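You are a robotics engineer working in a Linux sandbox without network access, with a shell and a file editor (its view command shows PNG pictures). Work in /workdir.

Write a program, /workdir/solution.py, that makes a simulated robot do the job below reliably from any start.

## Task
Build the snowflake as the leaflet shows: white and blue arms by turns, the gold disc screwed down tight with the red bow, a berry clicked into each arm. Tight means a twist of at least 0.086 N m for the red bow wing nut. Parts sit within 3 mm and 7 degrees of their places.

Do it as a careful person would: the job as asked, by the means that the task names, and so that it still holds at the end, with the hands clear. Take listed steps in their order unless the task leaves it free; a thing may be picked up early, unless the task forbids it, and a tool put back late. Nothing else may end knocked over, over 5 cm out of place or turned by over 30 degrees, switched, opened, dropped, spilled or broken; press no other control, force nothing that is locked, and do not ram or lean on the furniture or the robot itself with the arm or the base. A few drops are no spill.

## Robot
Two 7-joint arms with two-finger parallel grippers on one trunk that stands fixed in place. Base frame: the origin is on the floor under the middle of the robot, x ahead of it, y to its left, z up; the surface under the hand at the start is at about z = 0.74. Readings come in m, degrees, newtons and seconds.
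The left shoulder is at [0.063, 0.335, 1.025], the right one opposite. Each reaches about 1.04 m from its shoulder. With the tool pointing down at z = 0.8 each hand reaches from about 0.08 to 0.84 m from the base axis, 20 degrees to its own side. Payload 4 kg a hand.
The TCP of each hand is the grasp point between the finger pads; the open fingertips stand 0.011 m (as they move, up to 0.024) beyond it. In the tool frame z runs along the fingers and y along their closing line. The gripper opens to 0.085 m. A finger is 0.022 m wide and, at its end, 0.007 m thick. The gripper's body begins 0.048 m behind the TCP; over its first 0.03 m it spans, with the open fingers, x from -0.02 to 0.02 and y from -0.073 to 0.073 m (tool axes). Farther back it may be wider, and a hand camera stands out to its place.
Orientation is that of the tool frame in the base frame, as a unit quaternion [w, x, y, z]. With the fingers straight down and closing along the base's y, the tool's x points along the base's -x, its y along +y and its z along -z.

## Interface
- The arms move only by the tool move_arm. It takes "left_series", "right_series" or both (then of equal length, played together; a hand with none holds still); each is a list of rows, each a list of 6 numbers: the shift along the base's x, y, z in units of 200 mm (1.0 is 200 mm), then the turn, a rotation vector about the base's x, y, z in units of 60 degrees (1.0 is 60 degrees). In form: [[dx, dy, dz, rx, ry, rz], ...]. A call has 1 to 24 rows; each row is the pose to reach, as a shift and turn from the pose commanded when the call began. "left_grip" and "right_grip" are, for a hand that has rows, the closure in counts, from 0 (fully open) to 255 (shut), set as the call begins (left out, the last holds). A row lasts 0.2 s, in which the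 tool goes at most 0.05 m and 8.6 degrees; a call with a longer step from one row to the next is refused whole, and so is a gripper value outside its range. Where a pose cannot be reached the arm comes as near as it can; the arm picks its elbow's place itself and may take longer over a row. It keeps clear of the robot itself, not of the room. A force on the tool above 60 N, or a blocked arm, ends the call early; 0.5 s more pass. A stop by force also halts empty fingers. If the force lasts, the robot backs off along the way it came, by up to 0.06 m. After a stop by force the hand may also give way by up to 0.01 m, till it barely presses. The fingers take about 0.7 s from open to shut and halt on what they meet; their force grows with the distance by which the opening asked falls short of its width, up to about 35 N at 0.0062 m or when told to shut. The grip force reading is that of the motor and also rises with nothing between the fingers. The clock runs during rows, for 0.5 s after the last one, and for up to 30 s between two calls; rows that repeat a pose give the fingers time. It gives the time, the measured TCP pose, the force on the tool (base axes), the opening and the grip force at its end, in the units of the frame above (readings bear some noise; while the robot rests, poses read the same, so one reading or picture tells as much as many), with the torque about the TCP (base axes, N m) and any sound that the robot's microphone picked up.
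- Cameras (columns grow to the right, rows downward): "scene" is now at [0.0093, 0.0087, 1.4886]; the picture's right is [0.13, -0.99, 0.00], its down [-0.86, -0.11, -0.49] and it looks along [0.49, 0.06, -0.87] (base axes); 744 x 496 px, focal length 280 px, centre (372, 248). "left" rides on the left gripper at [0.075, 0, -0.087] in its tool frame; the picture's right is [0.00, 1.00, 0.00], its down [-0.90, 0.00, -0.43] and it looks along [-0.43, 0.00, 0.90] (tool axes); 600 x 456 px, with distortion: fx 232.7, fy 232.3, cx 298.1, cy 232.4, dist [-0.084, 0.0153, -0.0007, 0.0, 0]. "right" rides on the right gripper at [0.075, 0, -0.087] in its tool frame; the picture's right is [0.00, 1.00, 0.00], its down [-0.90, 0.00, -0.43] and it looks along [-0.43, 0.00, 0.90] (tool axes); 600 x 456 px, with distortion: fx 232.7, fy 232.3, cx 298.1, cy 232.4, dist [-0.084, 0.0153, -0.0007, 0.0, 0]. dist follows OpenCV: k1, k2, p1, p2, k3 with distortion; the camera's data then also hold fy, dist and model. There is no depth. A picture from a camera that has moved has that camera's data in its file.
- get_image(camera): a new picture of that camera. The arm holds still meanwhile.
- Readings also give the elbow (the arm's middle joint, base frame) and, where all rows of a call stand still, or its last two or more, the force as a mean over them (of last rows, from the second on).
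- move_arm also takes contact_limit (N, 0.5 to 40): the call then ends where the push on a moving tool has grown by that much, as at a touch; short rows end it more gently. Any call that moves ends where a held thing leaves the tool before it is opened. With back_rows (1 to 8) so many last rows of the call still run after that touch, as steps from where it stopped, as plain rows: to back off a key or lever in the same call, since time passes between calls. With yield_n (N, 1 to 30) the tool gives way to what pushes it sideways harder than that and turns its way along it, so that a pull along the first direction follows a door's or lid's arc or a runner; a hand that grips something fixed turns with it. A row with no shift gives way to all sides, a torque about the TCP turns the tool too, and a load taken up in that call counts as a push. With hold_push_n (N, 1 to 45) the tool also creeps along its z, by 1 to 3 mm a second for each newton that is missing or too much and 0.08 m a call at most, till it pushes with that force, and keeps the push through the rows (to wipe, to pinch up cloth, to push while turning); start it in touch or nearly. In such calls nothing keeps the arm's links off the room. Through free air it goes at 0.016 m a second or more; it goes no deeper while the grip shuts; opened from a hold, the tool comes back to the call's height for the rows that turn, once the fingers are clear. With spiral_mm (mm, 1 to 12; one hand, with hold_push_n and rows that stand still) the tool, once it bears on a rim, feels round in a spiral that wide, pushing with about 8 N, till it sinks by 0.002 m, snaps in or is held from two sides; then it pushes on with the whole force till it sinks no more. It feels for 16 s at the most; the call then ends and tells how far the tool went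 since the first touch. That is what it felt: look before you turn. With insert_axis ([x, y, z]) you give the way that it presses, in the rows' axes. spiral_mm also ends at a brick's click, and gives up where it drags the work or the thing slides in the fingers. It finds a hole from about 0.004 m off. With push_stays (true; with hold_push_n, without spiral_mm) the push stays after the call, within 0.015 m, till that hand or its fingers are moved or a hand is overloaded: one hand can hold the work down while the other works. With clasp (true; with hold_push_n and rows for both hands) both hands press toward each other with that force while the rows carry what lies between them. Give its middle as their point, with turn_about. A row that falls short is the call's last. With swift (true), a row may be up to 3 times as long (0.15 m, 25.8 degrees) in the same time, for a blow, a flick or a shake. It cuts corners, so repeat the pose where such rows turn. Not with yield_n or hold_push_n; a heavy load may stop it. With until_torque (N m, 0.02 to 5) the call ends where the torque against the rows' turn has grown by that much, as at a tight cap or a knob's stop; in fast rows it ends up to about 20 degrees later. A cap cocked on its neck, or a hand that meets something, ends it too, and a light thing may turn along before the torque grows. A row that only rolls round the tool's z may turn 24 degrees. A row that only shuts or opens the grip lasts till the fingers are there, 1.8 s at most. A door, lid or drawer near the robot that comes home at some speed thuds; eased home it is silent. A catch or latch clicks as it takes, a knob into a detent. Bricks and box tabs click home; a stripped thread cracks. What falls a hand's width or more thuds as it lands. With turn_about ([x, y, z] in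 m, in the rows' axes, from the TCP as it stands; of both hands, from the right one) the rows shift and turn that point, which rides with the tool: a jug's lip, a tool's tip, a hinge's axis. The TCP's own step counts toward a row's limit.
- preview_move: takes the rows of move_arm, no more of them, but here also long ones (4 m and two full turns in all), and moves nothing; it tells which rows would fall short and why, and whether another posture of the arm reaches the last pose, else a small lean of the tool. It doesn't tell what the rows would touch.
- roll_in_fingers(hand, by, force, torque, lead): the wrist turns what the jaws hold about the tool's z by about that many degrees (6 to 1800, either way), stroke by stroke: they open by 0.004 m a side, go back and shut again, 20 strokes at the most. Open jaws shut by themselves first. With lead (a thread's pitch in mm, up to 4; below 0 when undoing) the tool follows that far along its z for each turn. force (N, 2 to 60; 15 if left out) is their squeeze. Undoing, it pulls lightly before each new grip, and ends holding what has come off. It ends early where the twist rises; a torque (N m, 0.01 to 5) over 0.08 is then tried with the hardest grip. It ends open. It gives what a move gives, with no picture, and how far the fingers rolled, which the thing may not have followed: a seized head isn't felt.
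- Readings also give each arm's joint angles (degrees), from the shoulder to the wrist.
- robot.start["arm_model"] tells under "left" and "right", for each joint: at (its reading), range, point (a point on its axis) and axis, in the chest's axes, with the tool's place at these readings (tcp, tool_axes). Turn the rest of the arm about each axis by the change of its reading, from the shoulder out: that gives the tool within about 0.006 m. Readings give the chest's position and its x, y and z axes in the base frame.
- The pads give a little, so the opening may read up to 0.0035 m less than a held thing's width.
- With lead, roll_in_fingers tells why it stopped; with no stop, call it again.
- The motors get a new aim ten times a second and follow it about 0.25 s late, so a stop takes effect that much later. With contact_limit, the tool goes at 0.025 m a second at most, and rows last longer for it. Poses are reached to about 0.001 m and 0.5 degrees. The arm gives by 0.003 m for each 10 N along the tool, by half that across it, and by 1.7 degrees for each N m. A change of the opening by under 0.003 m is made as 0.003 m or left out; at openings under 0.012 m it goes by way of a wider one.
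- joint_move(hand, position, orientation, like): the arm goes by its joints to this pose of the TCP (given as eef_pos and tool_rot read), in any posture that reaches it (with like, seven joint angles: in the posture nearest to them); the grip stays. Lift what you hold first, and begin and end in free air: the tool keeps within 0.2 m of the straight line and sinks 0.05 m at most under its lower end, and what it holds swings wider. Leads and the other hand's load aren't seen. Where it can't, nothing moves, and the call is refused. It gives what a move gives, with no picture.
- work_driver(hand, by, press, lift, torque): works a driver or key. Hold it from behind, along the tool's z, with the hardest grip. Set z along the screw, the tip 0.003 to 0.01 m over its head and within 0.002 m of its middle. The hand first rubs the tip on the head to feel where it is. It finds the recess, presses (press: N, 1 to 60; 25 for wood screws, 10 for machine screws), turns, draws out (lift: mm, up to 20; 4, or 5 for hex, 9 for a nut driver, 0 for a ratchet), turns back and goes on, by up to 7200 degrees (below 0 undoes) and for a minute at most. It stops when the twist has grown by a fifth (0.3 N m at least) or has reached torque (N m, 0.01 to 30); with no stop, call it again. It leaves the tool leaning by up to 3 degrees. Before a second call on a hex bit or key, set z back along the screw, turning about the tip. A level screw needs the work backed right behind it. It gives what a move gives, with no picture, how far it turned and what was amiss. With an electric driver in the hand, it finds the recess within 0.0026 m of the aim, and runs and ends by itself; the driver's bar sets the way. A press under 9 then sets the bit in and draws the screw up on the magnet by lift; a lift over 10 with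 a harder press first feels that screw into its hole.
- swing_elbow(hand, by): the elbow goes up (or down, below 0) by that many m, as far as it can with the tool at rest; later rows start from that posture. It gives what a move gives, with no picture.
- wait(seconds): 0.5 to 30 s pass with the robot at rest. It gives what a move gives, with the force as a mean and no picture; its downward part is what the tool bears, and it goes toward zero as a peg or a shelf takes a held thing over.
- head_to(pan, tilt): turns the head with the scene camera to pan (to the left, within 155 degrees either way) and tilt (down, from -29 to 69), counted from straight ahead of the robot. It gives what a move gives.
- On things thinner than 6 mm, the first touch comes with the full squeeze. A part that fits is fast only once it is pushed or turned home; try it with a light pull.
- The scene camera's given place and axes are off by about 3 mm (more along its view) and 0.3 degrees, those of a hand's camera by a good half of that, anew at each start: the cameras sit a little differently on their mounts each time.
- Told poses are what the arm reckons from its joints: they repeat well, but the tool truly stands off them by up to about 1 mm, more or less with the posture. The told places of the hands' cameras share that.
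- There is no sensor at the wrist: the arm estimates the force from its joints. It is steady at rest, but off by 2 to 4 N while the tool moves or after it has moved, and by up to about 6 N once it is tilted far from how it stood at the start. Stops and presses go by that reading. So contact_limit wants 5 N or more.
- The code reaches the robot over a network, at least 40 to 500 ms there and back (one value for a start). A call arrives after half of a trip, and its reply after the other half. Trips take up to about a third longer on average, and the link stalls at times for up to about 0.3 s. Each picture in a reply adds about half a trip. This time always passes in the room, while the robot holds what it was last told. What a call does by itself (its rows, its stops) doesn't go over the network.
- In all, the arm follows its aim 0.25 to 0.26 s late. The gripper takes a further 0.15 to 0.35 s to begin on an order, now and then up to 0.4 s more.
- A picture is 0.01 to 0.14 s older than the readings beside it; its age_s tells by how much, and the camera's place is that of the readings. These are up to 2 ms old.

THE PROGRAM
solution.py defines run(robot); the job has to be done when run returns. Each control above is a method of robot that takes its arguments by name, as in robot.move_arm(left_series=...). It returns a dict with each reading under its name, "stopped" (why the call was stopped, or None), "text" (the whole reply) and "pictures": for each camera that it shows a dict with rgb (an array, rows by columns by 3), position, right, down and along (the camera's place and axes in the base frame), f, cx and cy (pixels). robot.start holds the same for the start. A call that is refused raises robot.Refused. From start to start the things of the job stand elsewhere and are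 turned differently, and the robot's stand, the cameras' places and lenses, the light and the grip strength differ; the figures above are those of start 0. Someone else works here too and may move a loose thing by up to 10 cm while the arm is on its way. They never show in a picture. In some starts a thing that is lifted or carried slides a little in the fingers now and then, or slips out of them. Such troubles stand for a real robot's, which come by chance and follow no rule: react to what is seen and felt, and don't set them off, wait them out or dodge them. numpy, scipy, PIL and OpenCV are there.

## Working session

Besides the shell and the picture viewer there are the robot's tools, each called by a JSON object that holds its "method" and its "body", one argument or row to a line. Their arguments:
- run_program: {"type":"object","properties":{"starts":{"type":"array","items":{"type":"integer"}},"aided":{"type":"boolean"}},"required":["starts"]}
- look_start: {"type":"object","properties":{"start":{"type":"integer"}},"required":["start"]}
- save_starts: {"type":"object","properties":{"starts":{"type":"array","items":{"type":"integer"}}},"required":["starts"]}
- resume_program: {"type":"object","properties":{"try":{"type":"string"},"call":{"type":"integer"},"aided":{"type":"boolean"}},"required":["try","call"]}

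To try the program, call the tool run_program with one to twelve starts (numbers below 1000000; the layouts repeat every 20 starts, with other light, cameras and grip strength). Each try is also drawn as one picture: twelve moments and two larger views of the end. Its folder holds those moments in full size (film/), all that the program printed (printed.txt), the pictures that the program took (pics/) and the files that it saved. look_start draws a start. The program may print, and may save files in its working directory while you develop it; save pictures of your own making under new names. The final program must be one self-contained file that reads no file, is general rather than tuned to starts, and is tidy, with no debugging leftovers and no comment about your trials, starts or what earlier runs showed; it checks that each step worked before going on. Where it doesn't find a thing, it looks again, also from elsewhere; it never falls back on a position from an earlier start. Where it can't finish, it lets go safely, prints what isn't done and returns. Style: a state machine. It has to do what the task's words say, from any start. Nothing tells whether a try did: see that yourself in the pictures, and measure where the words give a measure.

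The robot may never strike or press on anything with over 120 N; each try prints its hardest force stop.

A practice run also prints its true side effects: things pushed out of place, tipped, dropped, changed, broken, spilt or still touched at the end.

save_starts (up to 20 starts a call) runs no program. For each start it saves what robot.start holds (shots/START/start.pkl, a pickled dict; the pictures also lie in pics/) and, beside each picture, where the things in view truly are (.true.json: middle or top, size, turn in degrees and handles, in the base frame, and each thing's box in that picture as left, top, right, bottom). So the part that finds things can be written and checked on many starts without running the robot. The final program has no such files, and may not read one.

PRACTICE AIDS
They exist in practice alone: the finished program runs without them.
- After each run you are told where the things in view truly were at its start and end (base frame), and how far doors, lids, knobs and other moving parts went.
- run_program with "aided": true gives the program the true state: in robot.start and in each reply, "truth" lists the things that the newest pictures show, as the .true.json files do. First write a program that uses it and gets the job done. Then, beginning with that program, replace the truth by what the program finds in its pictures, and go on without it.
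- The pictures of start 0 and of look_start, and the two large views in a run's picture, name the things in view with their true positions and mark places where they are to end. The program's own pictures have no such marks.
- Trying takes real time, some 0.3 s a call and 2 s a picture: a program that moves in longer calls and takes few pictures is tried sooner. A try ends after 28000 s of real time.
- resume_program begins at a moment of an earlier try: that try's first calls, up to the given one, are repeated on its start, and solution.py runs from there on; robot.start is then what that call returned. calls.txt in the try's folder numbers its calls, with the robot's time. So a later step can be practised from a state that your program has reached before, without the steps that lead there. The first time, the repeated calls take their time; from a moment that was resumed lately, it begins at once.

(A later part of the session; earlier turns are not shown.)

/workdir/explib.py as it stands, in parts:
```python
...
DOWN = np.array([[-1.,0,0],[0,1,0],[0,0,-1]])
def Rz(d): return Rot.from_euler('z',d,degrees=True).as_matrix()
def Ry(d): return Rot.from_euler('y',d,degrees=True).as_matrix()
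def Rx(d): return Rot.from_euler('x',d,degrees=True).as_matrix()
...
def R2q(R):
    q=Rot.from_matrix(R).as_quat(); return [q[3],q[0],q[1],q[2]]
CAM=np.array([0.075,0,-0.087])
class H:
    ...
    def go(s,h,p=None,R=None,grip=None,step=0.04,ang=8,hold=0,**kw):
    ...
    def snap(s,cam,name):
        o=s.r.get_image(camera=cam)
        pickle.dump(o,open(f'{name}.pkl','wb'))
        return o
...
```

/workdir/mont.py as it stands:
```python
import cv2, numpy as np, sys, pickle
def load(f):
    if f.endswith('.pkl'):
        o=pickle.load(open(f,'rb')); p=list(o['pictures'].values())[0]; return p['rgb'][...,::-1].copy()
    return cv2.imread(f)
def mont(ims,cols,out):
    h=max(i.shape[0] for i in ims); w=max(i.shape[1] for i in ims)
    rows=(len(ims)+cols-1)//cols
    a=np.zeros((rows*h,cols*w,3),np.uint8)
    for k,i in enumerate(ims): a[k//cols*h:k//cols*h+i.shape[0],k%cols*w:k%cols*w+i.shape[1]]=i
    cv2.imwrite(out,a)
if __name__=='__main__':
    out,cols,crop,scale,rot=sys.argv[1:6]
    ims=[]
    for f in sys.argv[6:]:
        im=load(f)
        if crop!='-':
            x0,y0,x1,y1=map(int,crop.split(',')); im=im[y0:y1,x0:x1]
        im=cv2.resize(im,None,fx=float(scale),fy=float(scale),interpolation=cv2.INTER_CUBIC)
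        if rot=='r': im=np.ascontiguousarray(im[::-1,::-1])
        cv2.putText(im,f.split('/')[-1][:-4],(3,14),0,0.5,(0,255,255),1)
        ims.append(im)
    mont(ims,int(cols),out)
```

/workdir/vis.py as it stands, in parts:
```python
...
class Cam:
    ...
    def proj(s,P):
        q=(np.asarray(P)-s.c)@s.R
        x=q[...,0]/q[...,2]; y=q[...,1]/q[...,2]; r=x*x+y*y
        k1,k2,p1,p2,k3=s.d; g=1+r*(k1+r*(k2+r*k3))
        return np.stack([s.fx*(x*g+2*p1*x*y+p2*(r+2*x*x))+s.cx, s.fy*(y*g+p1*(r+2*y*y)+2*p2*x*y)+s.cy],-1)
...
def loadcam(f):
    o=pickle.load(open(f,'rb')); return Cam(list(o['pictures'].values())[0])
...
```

View /workdir/v/a.png

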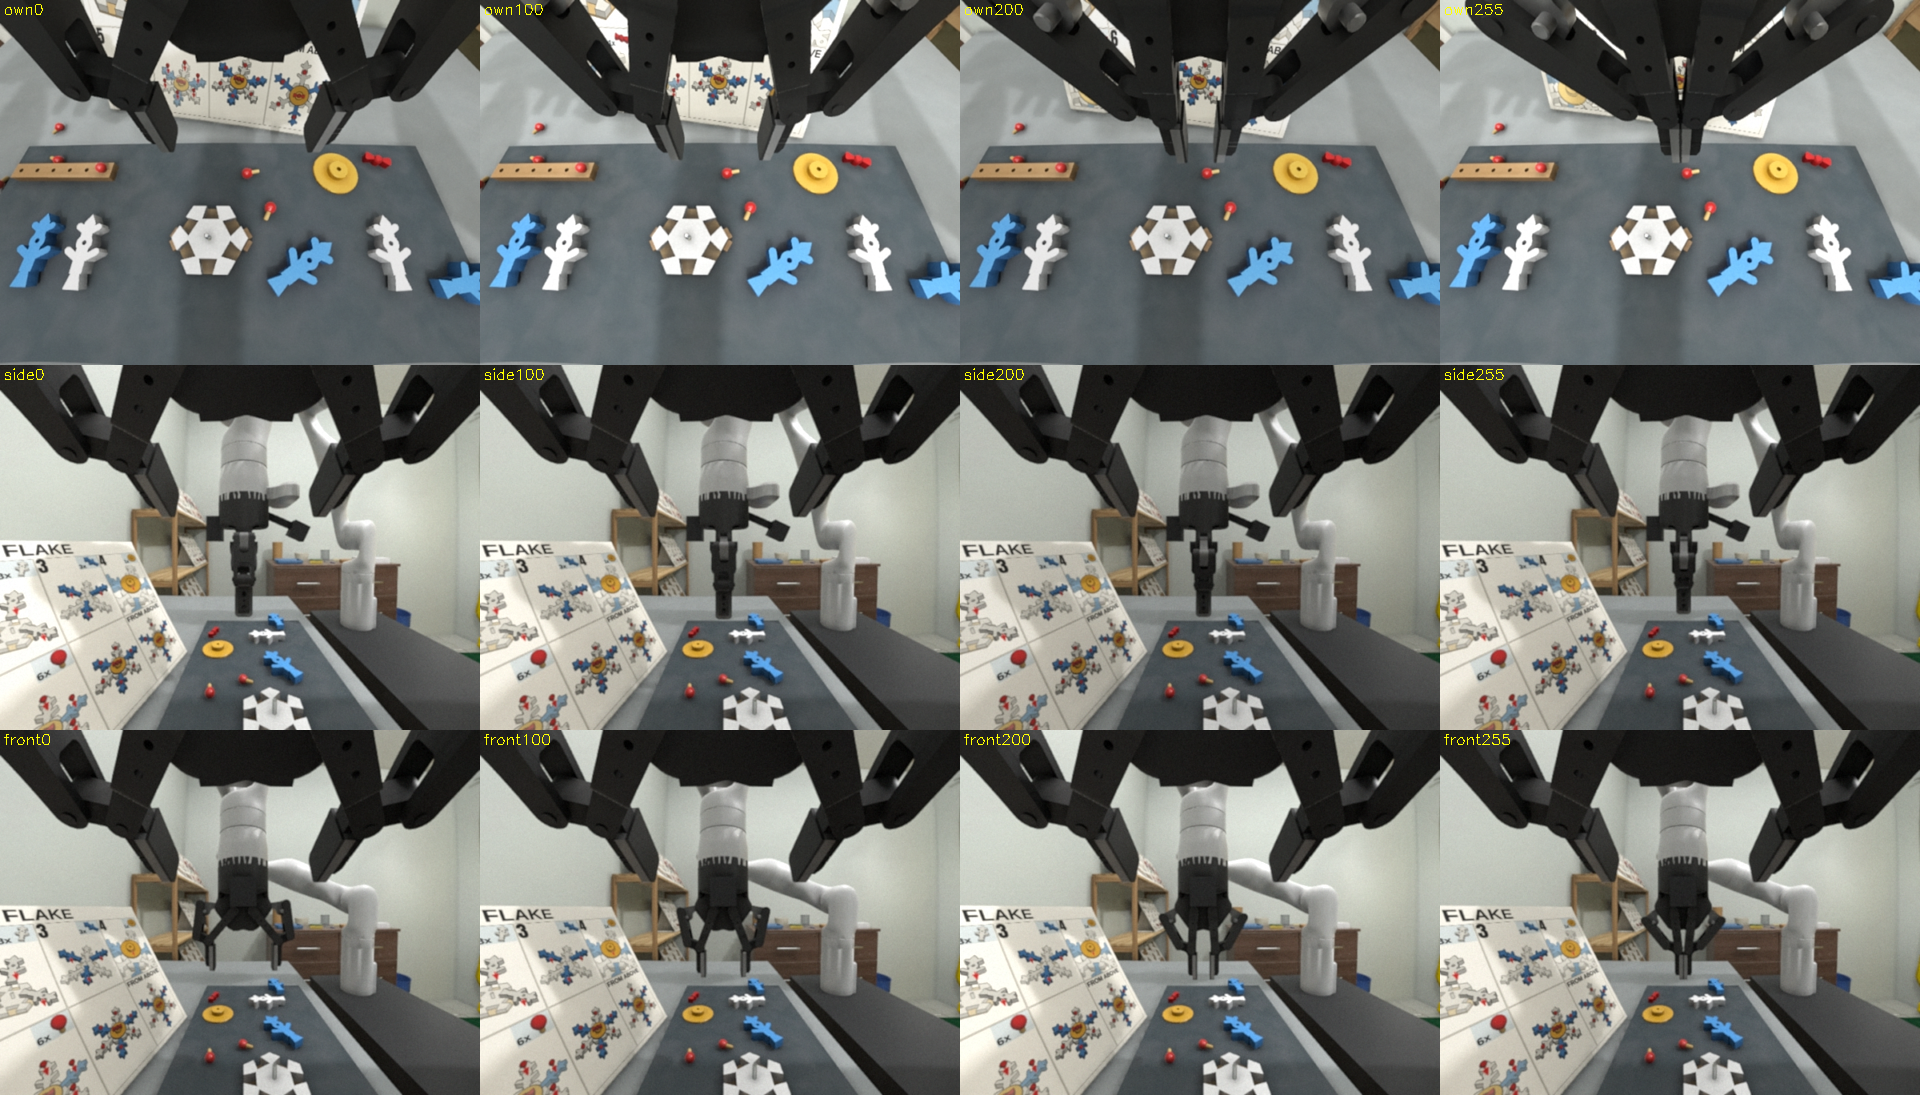

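```bash
cd /workdir; python3 -c "
from vis import *
from mont import mont
import glob
d='runs/004_start0/'
ims=[]
for n in ['side200','front200','front100','front0']:
    c=loadcam(d+n+'.pkl'); res=0.0005; g=(np.arange(440)-219.5)*res; gz=0.92+0.26-np.arange(600)*res
    P=np.stack(np.broadcast_arrays(0.42+g[None,:],-0.04,gz[:,None]),-1)
    uv=c.proj(P).astype(np.float32); im=cv2.remap(c.rgb,uv[...,0],uv[...,1],cv2.INTER_CUBIC)[...,::-1]
    im=(255*(im/255.)**0.6).astype(np.uint8).copy(); ov=im.copy()
    for i in range(0,440,40): cv2.line(ov,(i+20,0),(i+20,600),(0,0,255)); cv2.putText(im,str((i+20-220)//2),(i+10,10),0,0.35,(0,0,200))
    for i in range(0,600,40): cv2.line(ov,(0,i),(440,i),(0,0,255)); cv2.putText(im,str(260-i//2),(0,i-2),0,0.35,(0,0,200))
    ims.append(cv2.addWeighted(im,0.7,ov,0.3,0))
mont(ims,4,'v/a.png')
import os
for r in ['002','003','004']:
  for f in sorted(glob.glob(f'runs/{r}_start0/*.pkl'),key=os.path.getmtime):
    o=pickle.load(open(f,'rb'))
    for t in o.get('truth',[]):
        if 'leaf' in t['name']: print(r,f[-10:],t['centre'],t['yaw'],t['size'],t['tilt'])
" | awk '{k=$1$3$4$5$6; if(k!=p)print; p=k}'
```

```text
002 rt0/l0.pkl [0.686, 0.003, 0.873] -101.0 [0.42, 0.193, 0.265] 0
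003 rt0/d1.pkl [0.697, 0.003, 0.873] -98.0 [0.42, 0.193, 0.265] 0
```

View /workdir/v/a.png

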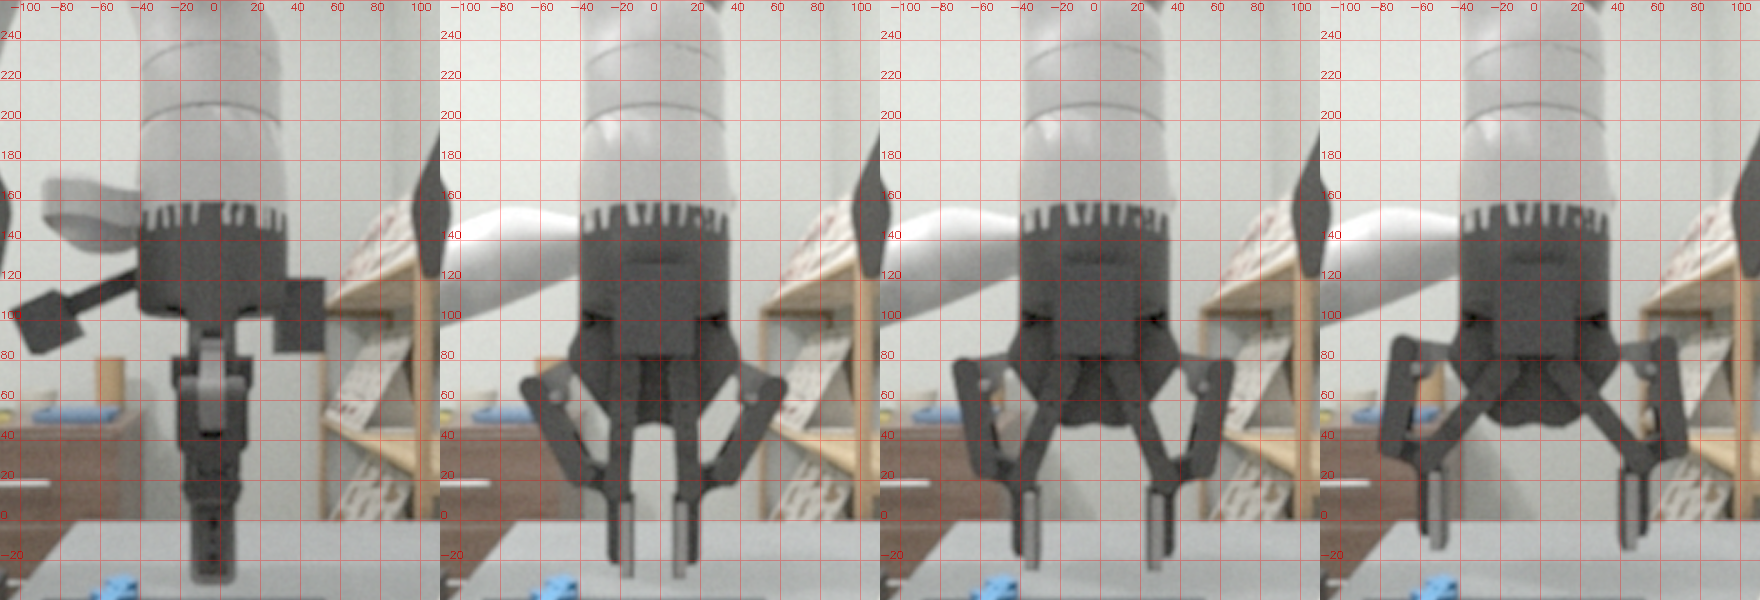

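```bash
cd /workdir; python3 -c "
import pickle
for s in range(20):
    o=pickle.load(open(f'shots/{s}/start.pkl','rb'))
    print(s,o['left_eef_pos'],o['left_joint angles'],o['right_eef_pos'],o['right_joint angles'],o['chest position'],o['head pan, tilt'])
"
cat > meas.py <<'EOF'
from vis import *
from scipy.ndimage import map_coordinates
from scipy.optimize import least_squares
from mont import mont
def find(cam,P,T,N,w):
    uv=cam.proj(P); t=cam.proj(P+1e-4*T)-uv; t/=np.linalg.norm(t,axis=1,keepdims=True)
    n=np.stack([t[:,1],-t[:,0]],1); n*=np.sign(((cam.proj(P+1e-4*N)-uv)*n).sum(1))[:,None]
    s=np.arange(-w-1,w+1.01,0.25)
    g=uv[:,None]+s[None,:,None]*n[:,None]
    im=cam.rgb.astype(float)
    pr=np.stack([map_coordinates(im[...,k],[g[...,1],g[...,0]],order=3) for k in range(3)],-1)
    d=np.linalg.norm(pr[:,6:]-pr[:,:-6],axis=2); ss=s[3:-3]
    i=np.clip(d.argmax(1),1,len(ss)-2); r=np.arange(len(i))
    a,b,c=d[r,i-1],d[r,i],d[r,i+1]
    off=ss[i]+0.25*np.clip(0.5*(a-c)/(a-2*b+c-1e-9),-1,1)
    return uv+off[:,None]*n,n,b
def polyedges(V,z,counts,closed=True):
    P=[];T=[]
    for k in range(len(V)):
        a,b=V[k],V[(k+1)%len(V)]; L=np.linalg.norm(b-a); m=counts[k]
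        if m==0: continue
        f=np.linspace(min(1.0,L*.35)/L,1-min(1.0,L*.35)/L,m)[:,None]
        P.append(a+f*(b-a)); T.append(np.tile((b-a)/L,(m,1)))
    P=np.vstack(P);T=np.vstack(T)
    return np.c_[P,np.full(len(P),z)],np.c_[T,0*T[:,0]],np.c_[T[:,1],-T[:,0],0*T[:,0]]
def cnt(V): return [max(2,int(np.linalg.norm(V[k]-V[(k+1)%len(V)])/1.0)) for k in range(len(V))]
def solve(cams,model,x0,poses,name,fix=()):
    poses=[np.r_[0,0,0,0,0,0.] for c in cams]; x=np.array(x0,float); ns=len(x)
    v=np.r_[x,np.concatenate(poses),np.zeros(len(cams))]
    def world(v,k):
        P,T,N=model(v[:ns]); p=v[ns+6*k:ns+6*k+6]; R=Rot.from_rotvec(p[3:]/100).as_matrix()
        return cams[k][1]+(P@R.T+p[:3])/1000,T@R.T,N@R.T
    for w in (4,3,2,1.5,1.5):
        obs=[find(cams[k][0],*world(v,k),w) for k in range(len(cams))]
        def res(v):
            r=[]
            for k,(q,n,b) in enumerate(obs):
                r.append((((cams[k][0].proj(world(v,k)[0])-q)*n).sum(1)+v[ns+6*len(cams)+k])*(b>25))
                r.append(v[ns+6*k:ns+6*k+6]*[.3,.3,.3,.5,.5,.1])
            r.append((v[:ns]-x0)*0.1); r.append([(v[i]-x0[i])*100 for i in fix]); r.append(v[-len(cams):]*1)
            return np.concatenate(r)
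        o=least_squares(res,v,loss='cauchy',f_scale=0.25 if w<3 else 1); v=o.x
    print(name,v[:ns].round(2)); print(v[ns:ns+6*len(cams)].reshape(-1,6).round(2),v[-len(cams):].round(2),np.median(abs(o.fun)))
    return v
def hubV(x):
    A,r,wi,wo=x[:4]; V=[]
    for k in range(6):
        c,s=np.cos(k*np.pi/3),np.sin(k*np.pi/3)
        V+=[np.array([a*c-b*s,a*s+b*c]) for a,b in [(A,-wo),(r,-wi),(r,wi),(A,wo),(A,A/3**.5)]]
    return np.array(V)
def armV(x):
    H=np.r_[x[:-2].reshape(-1,2)]
    return np.vstack([H*[1,-1],[[x[-2],0]],H[::-1]])
if __name__=='__main__':
    d='runs/003_start0/'
    x0=np.array([42,24.3,11,6.4]); C=cnt(hubV(x0))
    solve([(loadcam(f),np.array([.378,0,.767])) for f in [d+f'h{k}.pkl' for k in range(5)]+['runs/002_start0/p1.pkl','runs/002_start0/p0.pkl']],lambda x:polyedges(hubV(x),0,C),x0,None,'hub',fix=(0,))
    x0=np.array([-46.4,10.5, -29.2,6.1, -29.2,8, -14,8, -5.6,22.8, -2.1,24.3, 1.5,22.6, 2.8,19.2, -3.2,8, 0.8,8, 4,10.1, 8.4,11, 12.7,10.1, 16,8, 20.4,8, 25.3,16.5, 29,18.3, 32.5,16.7, 33.7,13.2, 31.2,8, 33.6,8, 46.5,0]); C=cnt(armV(x0))
    v=solve([(loadcam(f),np.array([.3595,-.235,.767])) for f in [d+f'a{k}.pkl' for k in range(3)]+['runs/002_start0/p4.pkl']],lambda x:polyedges(armV(x),0,C),x0,None,'arm',fix=(0,))
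    print(v[:42].reshape(-1,2).round(2).tolist())
EOF
python3 meas.py
```

```text
0 [0.4951, 0.3947, 0.9966] [31.2, 28.6, 61.2, 92.2, -25.8, 74.6, -145.9] [0.3739, -0.0412, 1.025] [36.4, 17.7, -8.3, 89.4, 2.8, 73.0, 134.8] [-0.0, -0.0, 1.0247] [7.6, 60.7]
1 [0.5099, 0.1879, 1.0198] [-6.2, 28.4, -38.2, 80.3, 17.6, 77.3, 147.4] [0.4948, -0.225, 1.047] [-24.0, 31.6, -63.3, 81.3, 28.1, 84.0, 141.3] [0.0, 0.0001, 1.0246] [-9.0, 51.7]
2 [0.418, 0.3478, 1.0908] [116.7, -38.2, 75.0, 93.0, 37.0, 96.7, 139.6] [0.375, -0.0332, 1.0262] [37.7, 18.5, -7.4, 88.1, 2.5, 73.6, 134.5] [-0.0, 0.0001, 1.0248] [3.4, 53.6]
3 [0.416, 0.1965, 1.0735] [-10.7, 13.2, -39.3, 89.6, 8.4, 80.3, 150.7] [0.4349, -0.1495, 1.0525] [-4.1, 19.8, -41.7, 86.6, 13.3, 78.7, 141.5] [0.0, 0.0, 1.0249] [-2.5, 61.1]
4 [0.4805, 0.2541, 1.0093] [-8.2, 20.3, -25.4, 90.7, 9.1, 71.0, 161.1] [0.5061, -0.1995, 0.9988] [-15.4, 32.4, -52.2, 84.5, 26.0, 75.7, 141.2] [0.0001, 0.0001, 1.0249] [-7.5, 62.0]
5 [0.417, 0.3491, 1.08] [115.2, -36.4, 77.5, 94.9, 35.5, 93.3, 141.8] [0.4569, -0.051, 0.9943] [22.5, 27.9, -19.8, 81.3, 9.6, 72.5, 136.9] [-0.0001, -0.0, 1.0248] [8.4, 62.3]
6 [0.5244, 0.1427, 1.0277] [0.3, 32.2, -38.3, 73.0, 19.4, 81.3, 142.9] [0.498, -0.2911, 1.0344] [-34.5, 32.3, -66.0, 84.5, 29.6, 82.1, 147.9] [0.0001, 0.0001, 1.0248] [-18.2, 64.9]
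7 [0.4199, 0.1884, 1.0724] [-25.2, 21.6, -66.2, 88.4, 19.9, 82.8, 138.0] [0.5014, -0.2093, 1.0092] [-18.6, 32.3, -56.0, 84.4, 27.0, 77.6, 141.0] [-0.0, -0.0001, 1.0249] [-6.6, 57.4]
8 [0.4905, 0.2334, 1.039] [-13.3, 23.3, -38.4, 83.9, 14.5, 77.9, 154.1] [0.4339, -0.1527, 1.0876] [-3.5, 18.2, -40.5, 81.6, 11.7, 84.5, 143.3] [0.0, 0.0001, 1.0247] [-2.7, 54.9]
9 [0.4706, 0.4148, 1.0911] [13.4, 15.7, 34.5, 82.0, -8.9, 85.0, -159.2] [0.3753, -0.0314, 1.0973] [41.5, 16.7, -2.4, 77.3, 0.6, 86.0, 136.2] [-0.0001, 0.0, 1.0249] [7.1, 61.5]
10 [0.4961, 0.2221, 1.0501] [-11.4, 24.0, -38.6, 80.8, 14.9, 80.3, 152.8] [0.442, -0.1267, 1.0899] [8.0, 18.9, -28.9, 78.0, 9.1, 85.4, 143.7] [0.0001, -0.0001, 1.0249] [-6.5, 61.4]
11 [0.5187, 0.1618, 1.0246] [-3.9, 31.2, -41.2, 76.2, 20.3, 79.9, 143.4] [0.4658, -0.2802, 1.0969] [-38.6, 28.8, -75.1, 80.5, 27.7, 91.2, 146.1] [0.0001, 0.0, 1.0248] [-20.7, 50.8]
12 [0.4402, 0.1313, 1.0602] [-2.1, 22.1, -43.7, 82.8, 15.2, 81.3, 138.3] [0.4227, -0.1818, 1.0988] [-14.0, 16.1, -48.5, 83.6, 12.0, 85.6, 145.7] [-0.0, 0.0, 1.0248] [-11.8, 66.0]
13 [0.535, 0.3181, 1.0215] [36.9, 32.0, 60.3, 82.0, -27.8, 81.8, -156.6] [0.5312, -0.1156, 1.0178] [5.4, 34.0, -34.8, 70.8, 18.9, 80.7, 141.5] [-0.0, 0.0001, 1.0249] [-2.3, 60.0]
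14 [0.5029, 0.2059, 1.0407] [-8.6, 25.7, -37.9, 80.0, 15.7, 79.6, 150.6] [0.4389, -0.1367, 1.0906] [2.8, 18.8, -34.6, 79.1, 10.6, 85.4, 143.2] [0.0001, 0.0, 1.025] [-2.8, 60.2]
15 [0.4141, 0.1989, 1.0788] [-2.8, 11.2, -28.3, 89.4, 5.3, 80.9, 154.2] [0.4194, -0.1889, 1.0832] [-14.6, 15.3, -47.1, 87.0, 11.3, 82.6, 147.0] [-0.0, -0.0001, 1.0248] [-0.7, 55.2]
16 [0.5188, 0.162, 1.0181] [-0.5, 29.9, -34.3, 77.2, 16.7, 78.0, 146.2] [0.4941, -0.2265, 1.0677] [-24.1, 31.0, -64.4, 78.3, 27.7, 87.4, 142.1] [-0.0001, 0.0002, 1.0248] [-18.6, 63.2]
17 [0.5223, 0.4236, 1.05] [21.7, 28.7, 55.5, 78.6, -23.5, 84.7, -147.5] [0.5317, -0.1129, 0.9972] [6.0, 34.8, -33.8, 73.0, 19.0, 77.6, 140.9] [0.0001, -0.0, 1.0249] [2.6, 57.5]
18 [0.4806, 0.253, 0.9897] [-22.2, 26.5, -48.0, 92.6, 20.6, 70.3, 150.1] [0.4405, -0.1325, 1.0581] [1.6, 20.4, -36.9, 83.6, 12.3, 80.0, 141.1] [-0.0001, 0.0001, 1.0249] [-3.7, 56.7]
19 [0.4838, 0.2482, 1.003] [-9.2, 21.6, -28.3, 90.8, 10.7, 70.3, 159.0] [0.5232, -0.1465, 0.9965] [1.1, 32.2, -34.9, 77.9, 18.4, 75.5, 143.7] [0.0001, 0.0, 1.0248] [-3.9, 58.5]
hub [42.   24.41 11.27  6.56]
[[-0.96  0.37 -1.25 -0.01 -0.18 -0.34]
 [-0.54  0.2  -1.49 -0.14  0.17 -0.47]
 [ 0.04 -0.1  -1.39 -0.08  0.15 -0.46]
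 [-0.5   0.56 -1.2  -0.17  0.11 -0.47]
 [-0.81  0.18 -1.26 -0.3  -0.01 -0.4 ]
 [-0.63  0.31 -1.11  0.13  0.1  -0.3 ]
 [-1.07 -0.12 -1.3  -0.24  0.46 -0.34]] [0.3  0.28 0.3  0.3  0.29 0.3  0.29] 0.0701845830469083
arm [-46.4   10.57 -28.98   6.01 -29.31   8.1  -14.27   8.    -5.67  22.92  -2.21  24.33   1.13  22.95   2.65  18.9   -3.66   7.99   0.6    8.16   3.95  10.45
   8.52  11.15  12.79  10.16  15.7    8.07  20.41   8.05  25.61  17.07  28.98  18.34  32.26  16.94  33.8   13.07  30.61   7.41  33.57   8.36  46.16   0.  ]
[[-1.02  0.55 -0.05  0.04  0.51 -0.35]
 [-1.31  0.32 -0.37 -0.28  0.24 -0.4 ]
 [-0.17 -0.83  0.08 -0.43  0.12 -0.17]
 [-1.1   0.5   0.06 -0.22  0.27 -0.37]] [0.13 0.1  0.1  0.06] 0.07222957103503495
[[-46.4, 10.57], [-28.98, 6.01], [-29.31, 8.1], [-14.27, 8.0], [-5.67, 22.92], [-2.21, 24.33], [1.13, 22.95], [2.65, 18.9], [-3.66, 7.99], [0.6, 8.16], [3.95, 10.45], [8.52, 11.15], [12.79, 10.16], [15.7, 8.07], [20.41, 8.05], [25.61, 17.07], [28.98, 18.34], [32.26, 16.94], [33.8, 13.07], [30.61, 7.41], [33.57, 8.36]]
```

```bash
cd /workdir; cat > kin.py <<'EOF'
class Kin:
    def __init__(s,m,chest):
        s.at=np.radians(m['at']); s.ax=np.array(m['axis'],float); s.ax/=np.linalg.norm(s.ax,axis=1,keepdims=True)
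        s.pt=np.array(m['point'])+chest; s.tcp=np.array(m['tcp'])+chest
        s.R0=Rot.from_matrix(np.array(m['tool_axes']).T).as_matrix(); s.lim=np.radians(m['range'])
    def fk(s,q):
        R=np.eye(3); t=np.zeros(3); A=np.empty((7,3)); P=np.empty((7,3))
        Rs=Rot.from_rotvec(s.ax*(q-s.at)[:,None]).as_matrix()
        for i in range(7):
            A[i]=R@s.ax[i]; P[i]=R@s.pt[i]+t
            R=R@Rs[i]; t=P[i]-R@s.pt[i]
        return R@s.tcp+t,R@s.R0,A,P
    def ik(s,p,R,q,pull=0.0):
        q=q.copy(); lo,hi=s.lim[:,0]+0.06,s.lim[:,1]-0.06
        for it in range(60):
            pc,Rc,A,P=s.fk(q)
            e=np.r_[p-pc,0.3*Rot.from_matrix(R@Rc.T).as_rotvec()]
            J=np.vstack([np.cross(A,pc-P).T,0.3*A.T])
            Jp=J.T@np.linalg.inv(J@J.T+1e-4*np.eye(6))
            g=np.zeros(7)
            if pull and it<45:
                g=-2.0*(np.maximum(q-hi+0.35,0)-np.maximum(lo+0.35-q,0)); g[2]-=0.3*q[2]
                g=pull*(g-Jp@(J@g))
            dq=Jp@e+g
            q=np.clip(q+dq*min(1,0.4/(abs(dq).max()+1e-9)),lo,hi)
            if abs(dq).max()<1e-3: break
        return q,np.linalg.norm(e)
def bestq(K,p,R):
    out=[]
    for j7 in (-2.,0.,2.):
        az=np.arctan2(p[1]-K.pt[0][1],p[0]-K.pt[0][0])*K.ax[0][2]
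        q,e=K.ik(np.array(p),R,np.array([az,0.6,0,1.6,0,0.9,j7]),1.0)
        out.append((e*1000+abs(q[2])+abs(q[4])*0.3,q,e))
    return min(out,key=lambda o:o[0])[1:]
def jgo(h,hand,p,R):
    K=Kin(h.r.start['arm_model'][hand],np.array(h.r.start['chest position'])) if not hasattr(h,'K') else h.K[hand]
    q,e=bestq(K,p,R); t=h.last['clock']
    h.last=h.r.joint_move(hand=hand,position=list(map(float,p)),orientation=list(map(float,R2q(R))),like=np.degrees(q).tolist())
    h.cmd[hand]=(np.array(p,float),R)
    print('jgo',hand,np.array(p),'e%.4f'%e,np.degrees(q).round(0),'->',h.last[hand+'_joint angles'],h.last[hand+'_eef_pos'],'dt %.1f'%(h.last['clock']-t),h.last['stopped'])
def down(yaw,tilt=0): return Rz(yaw)@Ry(-tilt)@DOWN
EOF
cat > e4.py <<'EOF'
def run(robot):
    h=H(robot)
    jgo(h,'right',[0.40,-0.2,0.9],DOWN); print(h.last['text'])
    R=down(-90,90-25.5+10)
    jgo(h,'left',np.array([0.42,0.05,0.90])-R@CAM,R)
    def show(name,p,yaw,g0,g1):
        jgo(h,'right',[p[0],p[1],0.86],down(yaw))
        h.go('right',p,grip=g0,step=0.02,hold=1); h.show('right','down')
        h.go('right',grip=g1); h.show('right','closed'); h.snap('right',name+'g')
        h.go('right',[p[0],p[1],0.86],step=0.02); h.show('right','lifted'); h.snap('right',name+'h')
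        jgo(h,'right',[0.42,-0.10,0.945],down(-90)); h.snap('left',name+'0')
        h.go('right',R=down(0)); h.snap('left',name+'1')
        h.go('right',[0.42,-0.11,0.945],down(0)@Rx(0)); h.go('right',[0.42,-0.11,0.93],Rx(45)@down(0)); h.snap('left',name+'2'); h.snap('right',name+'i'); h.show('right','shown')
        h.go('right',[0.42,-0.13,0.945],down(0))
        jgo(h,'right',[p[0],p[1],0.86],down(yaw))
        h.go('right',np.array(p)+[0,0,0.0005],step=0.02,hold=1); h.go('right',grip=g0); h.go('right',[p[0],p[1],0.86])
    show('a',[0.3575,-0.235,0.773],0,70,255)
    show('d',[0.48,-0.19,0.778],0,130,255)
    show('b',[0.501,-0.264,0.774],-17,90,255)
    show('r',[0.477,-0.0485,0.775],-78,160,255)
EOF
cat explib.py kin.py e4.py > solution.py
```

```text
(no output)
```

{"method": "run_program", "body": {
  "starts": [0],
  "aided": true
}}

```text
start 0: the program crashed; ended at 110 s after 60 calls; force stops 0; side effects: none; picture: runs/005_start0/film.png
truly, at the start (base frame, m): white snowflake arm middle [0.359, 0.386, 0.749], turned 97.0 degrees; blue snowflake arm middle [0.36, 0.235, 0.758], turned -90.0 degrees; white snowflake arm middle [0.36, 0.165, 0.758], turned -90.0 degrees; blue snowflake arm middle [0.346, -0.116, 0.758], turned -147.0 degrees; white snowflake arm middle [0.359, -0.235, 0.758], turned -90.0 degrees; blue snowflake arm middle [0.318, -0.333, 0.758], turned -173.0 degrees; gold cover disc middle [0.48, -0.19, 0.756], turned -90.0 degrees; red berry peg middle [0.464, 0.376, 0.746], turned 86.0 degrees; red berry peg middle [0.502, 0.276, 0.757], turned 70.0 degrees; red berry peg middle [0.58, 0.321, 0.746], turned -148.0 degrees; red berry peg middle [0.476, -0.054, 0.757], turned -78.0 degrees; red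 berry peg middle [0.416, -0.079, 0.757], turned 156.0 degrees; red berry peg middle [0.478, 0.175, 0.765], turned -90.0 degrees; red bow wing nut middle [0.501, -0.264, 0.756], turned 73.0 degrees; snowflake hub middle [0.378, 0.0, 0.769], turned -90.0 degrees; snowflake work board middle [0.388, 0.0, 0.751], turned -90.0 degrees
truly, at the end (base frame, m): white snowflake arm middle [0.359, 0.386, 0.749], turned 97.0 degrees; blue snowflake arm middle [0.36, 0.235, 0.758], turned -90.0 degrees; white snowflake arm middle [0.36, 0.165, 0.758], turned -90.0 degrees; blue snowflake arm middle [0.346, -0.116, 0.758], turned -147.0 degrees; white snowflake arm middle [0.363, -0.234, 0.758], turned -55.0 degrees; blue snowflake arm middle [0.318, -0.333, 0.758], turned -173.0 degrees; gold cover disc middle [0.48, -0.19, 0.756], turned -90.0 degrees; red berry peg middle [0.476, -0.054, 0.757], turned -78.0 degrees; red berry peg middle [0.416, -0.079, 0.757], turned 156.0 degrees; red bow wing nut middle [0.501, -0.264, 0.756], turned 73.0 degrees; snowflake hub middle [0.378, 0.0, 0.769], turned -90.0 degrees; snowflake work board middle [0.388, 0.0, 0.751], turned -90.0 degrees; snowflake leaflet middle [0.686, 0.003, 0.873], turned -101.0 degrees
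t 6.5 None
shown t 65.7 right [0.4202, -0.11, 0.9299] F [0.6, -1.4, 0.1] T [0.31, 0.3, 0.02] gap 0.0288 gf 35.0 stop None J [-43.3, 44.7, -66.4, 118.3, -7.8, 29.6, 175.4]
jgo right [ 0.48 -0.19  0.86] e0.0001 [ 10.  32. -12. 103.   8.  47. 154.] -> [8.3, 31.9, -14.4, 102.4, 10.1, 47.0, 152.7] [0.4803, -0.1902, 0.8599] dt 2.3 None
jgo right [ 0.501 -0.264  0.86 ] e0.0000 [  6.  31.  -4. 102.   3.  47. 152.] -> [5.0, 31.3, -4.7, 102.1, 3.2, 46.8, 151.8] [0.5008, -0.2644, 0.86] dt 1.4 None
down t 79.9 right [0.5008, -0.2639, 0.7739] F [0.2, 0.0, 0.9] T [0.07, 0.22, -0.18] gap 0.0552 gf 0.1 stop None J [5.2, 40.6, -4.6, 105.9, 5.3, 33.8, 149.9]
closed t 82.1 right [0.5009, -0.2639, 0.7742] F [0.2, 0.1, 0.5] T [0.05, 0.23, -0.19] gap 0.042 gf 34.6 stop None J [5.2, 40.5, -4.6, 105.9, 5.3, 33.8, 149.9]
lifted t 84.5 right [0.5009, -0.2642, 0.86] F [0.2, -1.9, 0.7] T [0.31, 0.14, -0.09] gap 0.042 gf 34.9 stop None J [4.6, 31.4, -5.4, 102.0, 3.8, 46.9, 151.2]
jgo right [ 0.42  -0.1    0.945] e0.0000 [32. 22. -0. 99.  0. 59. 57.] -> [32.2, 21.7, -0.3, 99.2, 0.1, 58.9, 57.5] [0.4195, -0.1001, 0.9449] dt 6.4 None
shown t 98.7 right [0.4197, -0.1102, 0.9305] F [-0.2, -1.5, 0.4] T [0.24, -0.06, -0.22] gap 0.042 gf 35.1 stop None J [-43.3, 44.6, -66.6, 118.2, -7.3, 29.8, 174.7]
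jgo right [ 0.501 -0.264  0.86 ] e0.0000 [  6.  31.  -4. 102.   3.  47. 152.] -> [5.2, 31.4, -4.4, 102.0, 2.9, 46.9, 152.2] [0.5011, -0.2637, 0.8598] dt 2.8 None
Traceback (most recent call last):
  File "solution.py", line 104, in run
    show('r',[0.477,-0.0485,0.775],-78,160,255)
    ~~~~^^^^^^^^^^^^^^^^^^^^^^^^^^^^^^^^^^^^^^^
  File "solution.py", line 91, in show
    jgo(h,'right',[p[0],p[1],0.86],down(yaw))
    ~~~^^^^^^^^^^^^^^^^^^^^^^^^^^^^^^^^^^^^^^
  File "solution.py", line 81, in jgo
    h.last=h.r.joint_move(hand=hand,position=list(map(float,p)),orientation=list(map(float,R2q(R))),like=np.degrees(q).tolist())
           ~~~~~~~~~~~~~~^^^^^^^^^^^^^^^^^^^^^^^^^^^^^^^^^^^^^^^^^^^^^^^^^^^^^^^^^^^^^^^^^^^^^^^^^^^^^^^^^^^^^^^^^^^^^^^^^^^^^^^
Refused: it found no way there; nothing moved
```

```bash
cd /workdir; grep -v -E "^(left_|right_|chest|head)" runs/005_start0/printed.txt | cut -c1-175 | head -22; python3 mont.py v/a.png 4 190,120,410,300 2.1 r runs/005_start0/{a,d,b,r}{0,1,2,i}.pkl
```

```text
jgo right [ 0.4 -0.2  0.9] e0.0001 [ 13.  19. -10. 114.   4.  47. 155.] -> [13.9, 18.9, -8.6, 114.4, 3.9, 46.8, 155.2] [0.3997, -0.2002, 0.8995] dt 2.3 None
clock: 2.3
jgo left [ 0.42   -0.0539  0.949 ] e0.0000 [ 13.  43.  -0. 122. -98.  71. -16.] -> [13.6, 42.8, 0.5, 121.7, -98.7, 71.9, -15.9] [0.4203, -0.0541, 0.9483] dt 7.6 None
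jgo right [ 0.3575 -0.235   0.86  ] e0.0001 [  7.  19. -13. 126.   7.  36. 155.] -> [5.8, 18.6, -14.6, 126.3, 8.1, 35.7, 153.7] [0.3572, -0.2353, 0.8604] dt 1.6 None
down t 13.7 right [0.3575, -0.2352, 0.7733] F [0.6, -0.8, 1.2] T [0.21, 0.17, 0.03] gap 0.0619 gf 0.0 stop None J [11.1, 32.0, -8.5, 131.3, 15.6, 17.4, 146.7]
closed t 15.6 right [0.3577, -0.2353, 0.7737] F [0.0, 0.0, 4.0] T [0.07, 0.06, -0.03] gap 0.0288 gf 34.0 stop None J [11.2, 32.0, -8.5, 131.3, 15.7, 17.4, 146.6]
lifted t 17.9 right [0.3574, -0.2347, 0.8605] F [0.3, -0.3, 0.2] T [-0.01, 0.09, -0.11] gap 0.0277 gf 28.2 stop None J [5.4, 18.8, -15.2, 126.0, 8.5, 36.0, 153.3]
jgo right [ 0.42  -0.1    0.945] e0.0000 [32. 22. -0. 99.  0. 59. 57.] -> [32.5, 22.0, 0.0, 98.7, 0.1, 59.4, 57.5] [0.4197, -0.0995, 0.9451] dt 6.4 None
shown t 32.0 right [0.4205, -0.1099, 0.9298] F [0.6, -0.1, 0.5] T [-0.01, 0.12, -0.04] gap 0.0232 gf 32.1 stop None J [-43.1, 44.7, -66.3, 118.0, -7.7, 29.9, 175.2]
jgo right [ 0.3575 -0.235   0.86  ] e0.0001 [  7.  19. -13. 126.   7.  36. 155.] -> [5.5, 18.7, -14.9, 126.3, 8.3, 35.7, 153.6] [0.3579, -0.2353, 0.8602] dt 2.3 None
jgo right [ 0.48 -0.19  0.86] e0.0001 [ 10.  32. -12. 103.   8.  47. 154.] -> [8.1, 31.9, -14.9, 102.6, 10.8, 46.9, 151.7] [0.4798, -0.1896, 0.8597] dt 2.1 None
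down t 47.1 right [0.4801, -0.1896, 0.7778] F [-0.2, -1.0, 0.8] T [0.38, -0.03, -0.01] gap 0.042 gf 0.1 stop None J [10.6, 40.4, -11.4, 106.5, 13.3, 34.2, 149.6]
closed t 49.2 right [0.4802, -0.1897, 0.7781] F [-0.5, -1.0, 1.0] T [0.37, -0.06, -0.01] gap 0.0288 gf 35.0 stop None J [10.6, 40.4, -11.4, 106.5, 13.3, 34.2, 149.6]
lifted t 51.7 right [0.4803, -0.1899, 0.86] F [-0.7, -0.2, -0.7] T [0.21, 0.0, -0.15] gap 0.0288 gf 35.0 stop None J [8.7, 31.7, -14.0, 102.7, 10.2, 46.7, 152.3]
jgo right [ 0.42  -0.1    0.945] e0.0000 [32. 22. -0. 99.  0. 59. 57.] -> [32.0, 22.0, -0.3, 98.7, 0.0, 59.3, 57.8] [0.4203, -0.1002, 0.9449] dt 6.5 None
shown t 65.7 right [0.4202, -0.11, 0.9299] F [0.6, -1.4, 0.1] T [0.31, 0.3, 0.02] gap 0.0288 gf 35.0 stop None J [-43.3, 44.7, -66.4, 118.3, -7.8, 29.6, 175.4]
jgo right [ 0.48 -0.19  0.86] e0.0001 [ 10.  32. -12. 103.   8.  47. 154.] -> [8.3, 31.9, -14.4, 102.4, 10.1, 47.0, 152.7] [0.4803, -0.1902, 0.8599] dt 2.3 None
jgo right [ 0.501 -0.264  0.86 ] e0.0000 [  6.  31.  -4. 102.   3.  47. 152.] -> [5.0, 31.3, -4.7, 102.1, 3.2, 46.8, 151.8] [0.5008, -0.2644, 0.86] dt 1.4 None
down t 79.9 right [0.5008, -0.2639, 0.7739] F [0.2, 0.0, 0.9] T [0.07, 0.22, -0.18] gap 0.0552 gf 0.1 stop None J [5.2, 40.6, -4.6, 105.9, 5.3, 33.8, 149.9]
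closed t 82.1 right [0.5009, -0.2639, 0.7742] F [0.2, 0.1, 0.5] T [0.05, 0.23, -0.19] gap 0.042 gf 34.6 stop None J [5.2, 40.5, -4.6, 105.9, 5.3, 33.8, 149.9]
lifted t 84.5 right [0.5009, -0.2642, 0.86] F [0.2, -1.9, 0.7] T [0.31, 0.14, -0.09] gap 0.042 gf 34.9 stop None J [4.6, 31.4, -5.4, 102.0, 3.8, 46.9, 151.2]
jgo right [ 0.42  -0.1    0.945] e0.0000 [32. 22. -0. 99.  0. 59. 57.] -> [32.2, 21.7, -0.3, 99.2, 0.1, 58.9, 57.5] [0.4195, -0.1001, 0.9449] dt 6.4 NoneTraceback (most recent call last):
  File "/workdir/mont.py", line 16, in <module>
    im=load(f)
  File "/workdir/mont.py", line 4, in load
    o=pickle.load(open(f,'rb')); p=list(o['pictures'].values())[0]; return p['rgb'][...,::-1].copy()
                  ~~~~^^^^^^^^
FileNotFoundError: [Errno 2] No such file or directory: 'runs/005_start0/r0.pkl'
```

View /workdir/v/a.png

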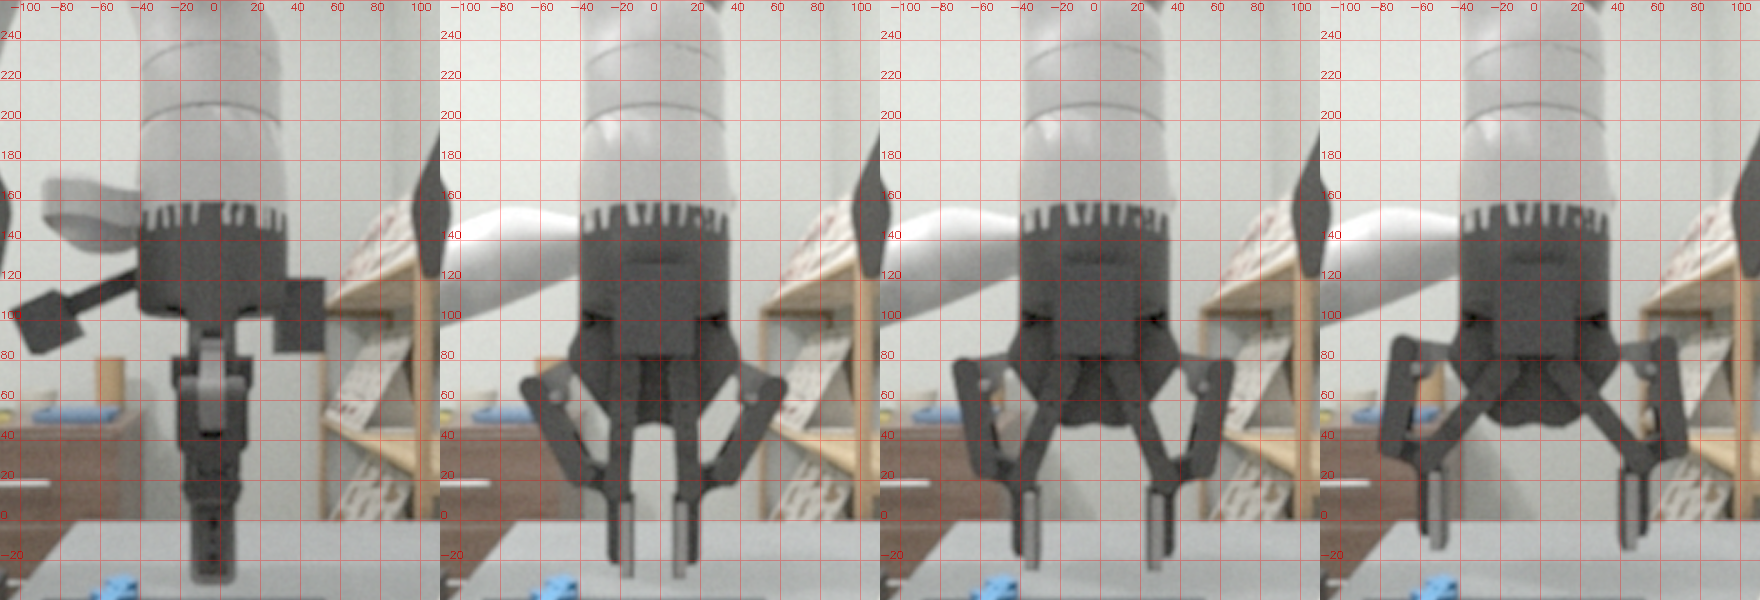

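```bash
cd /workdir; python3 mont.py v/a.png 5 190,130,410,340 1.7 r runs/005_start0/{a,d,b}{g,0,1,2,i}.pkl
```

```text
(no output)
```

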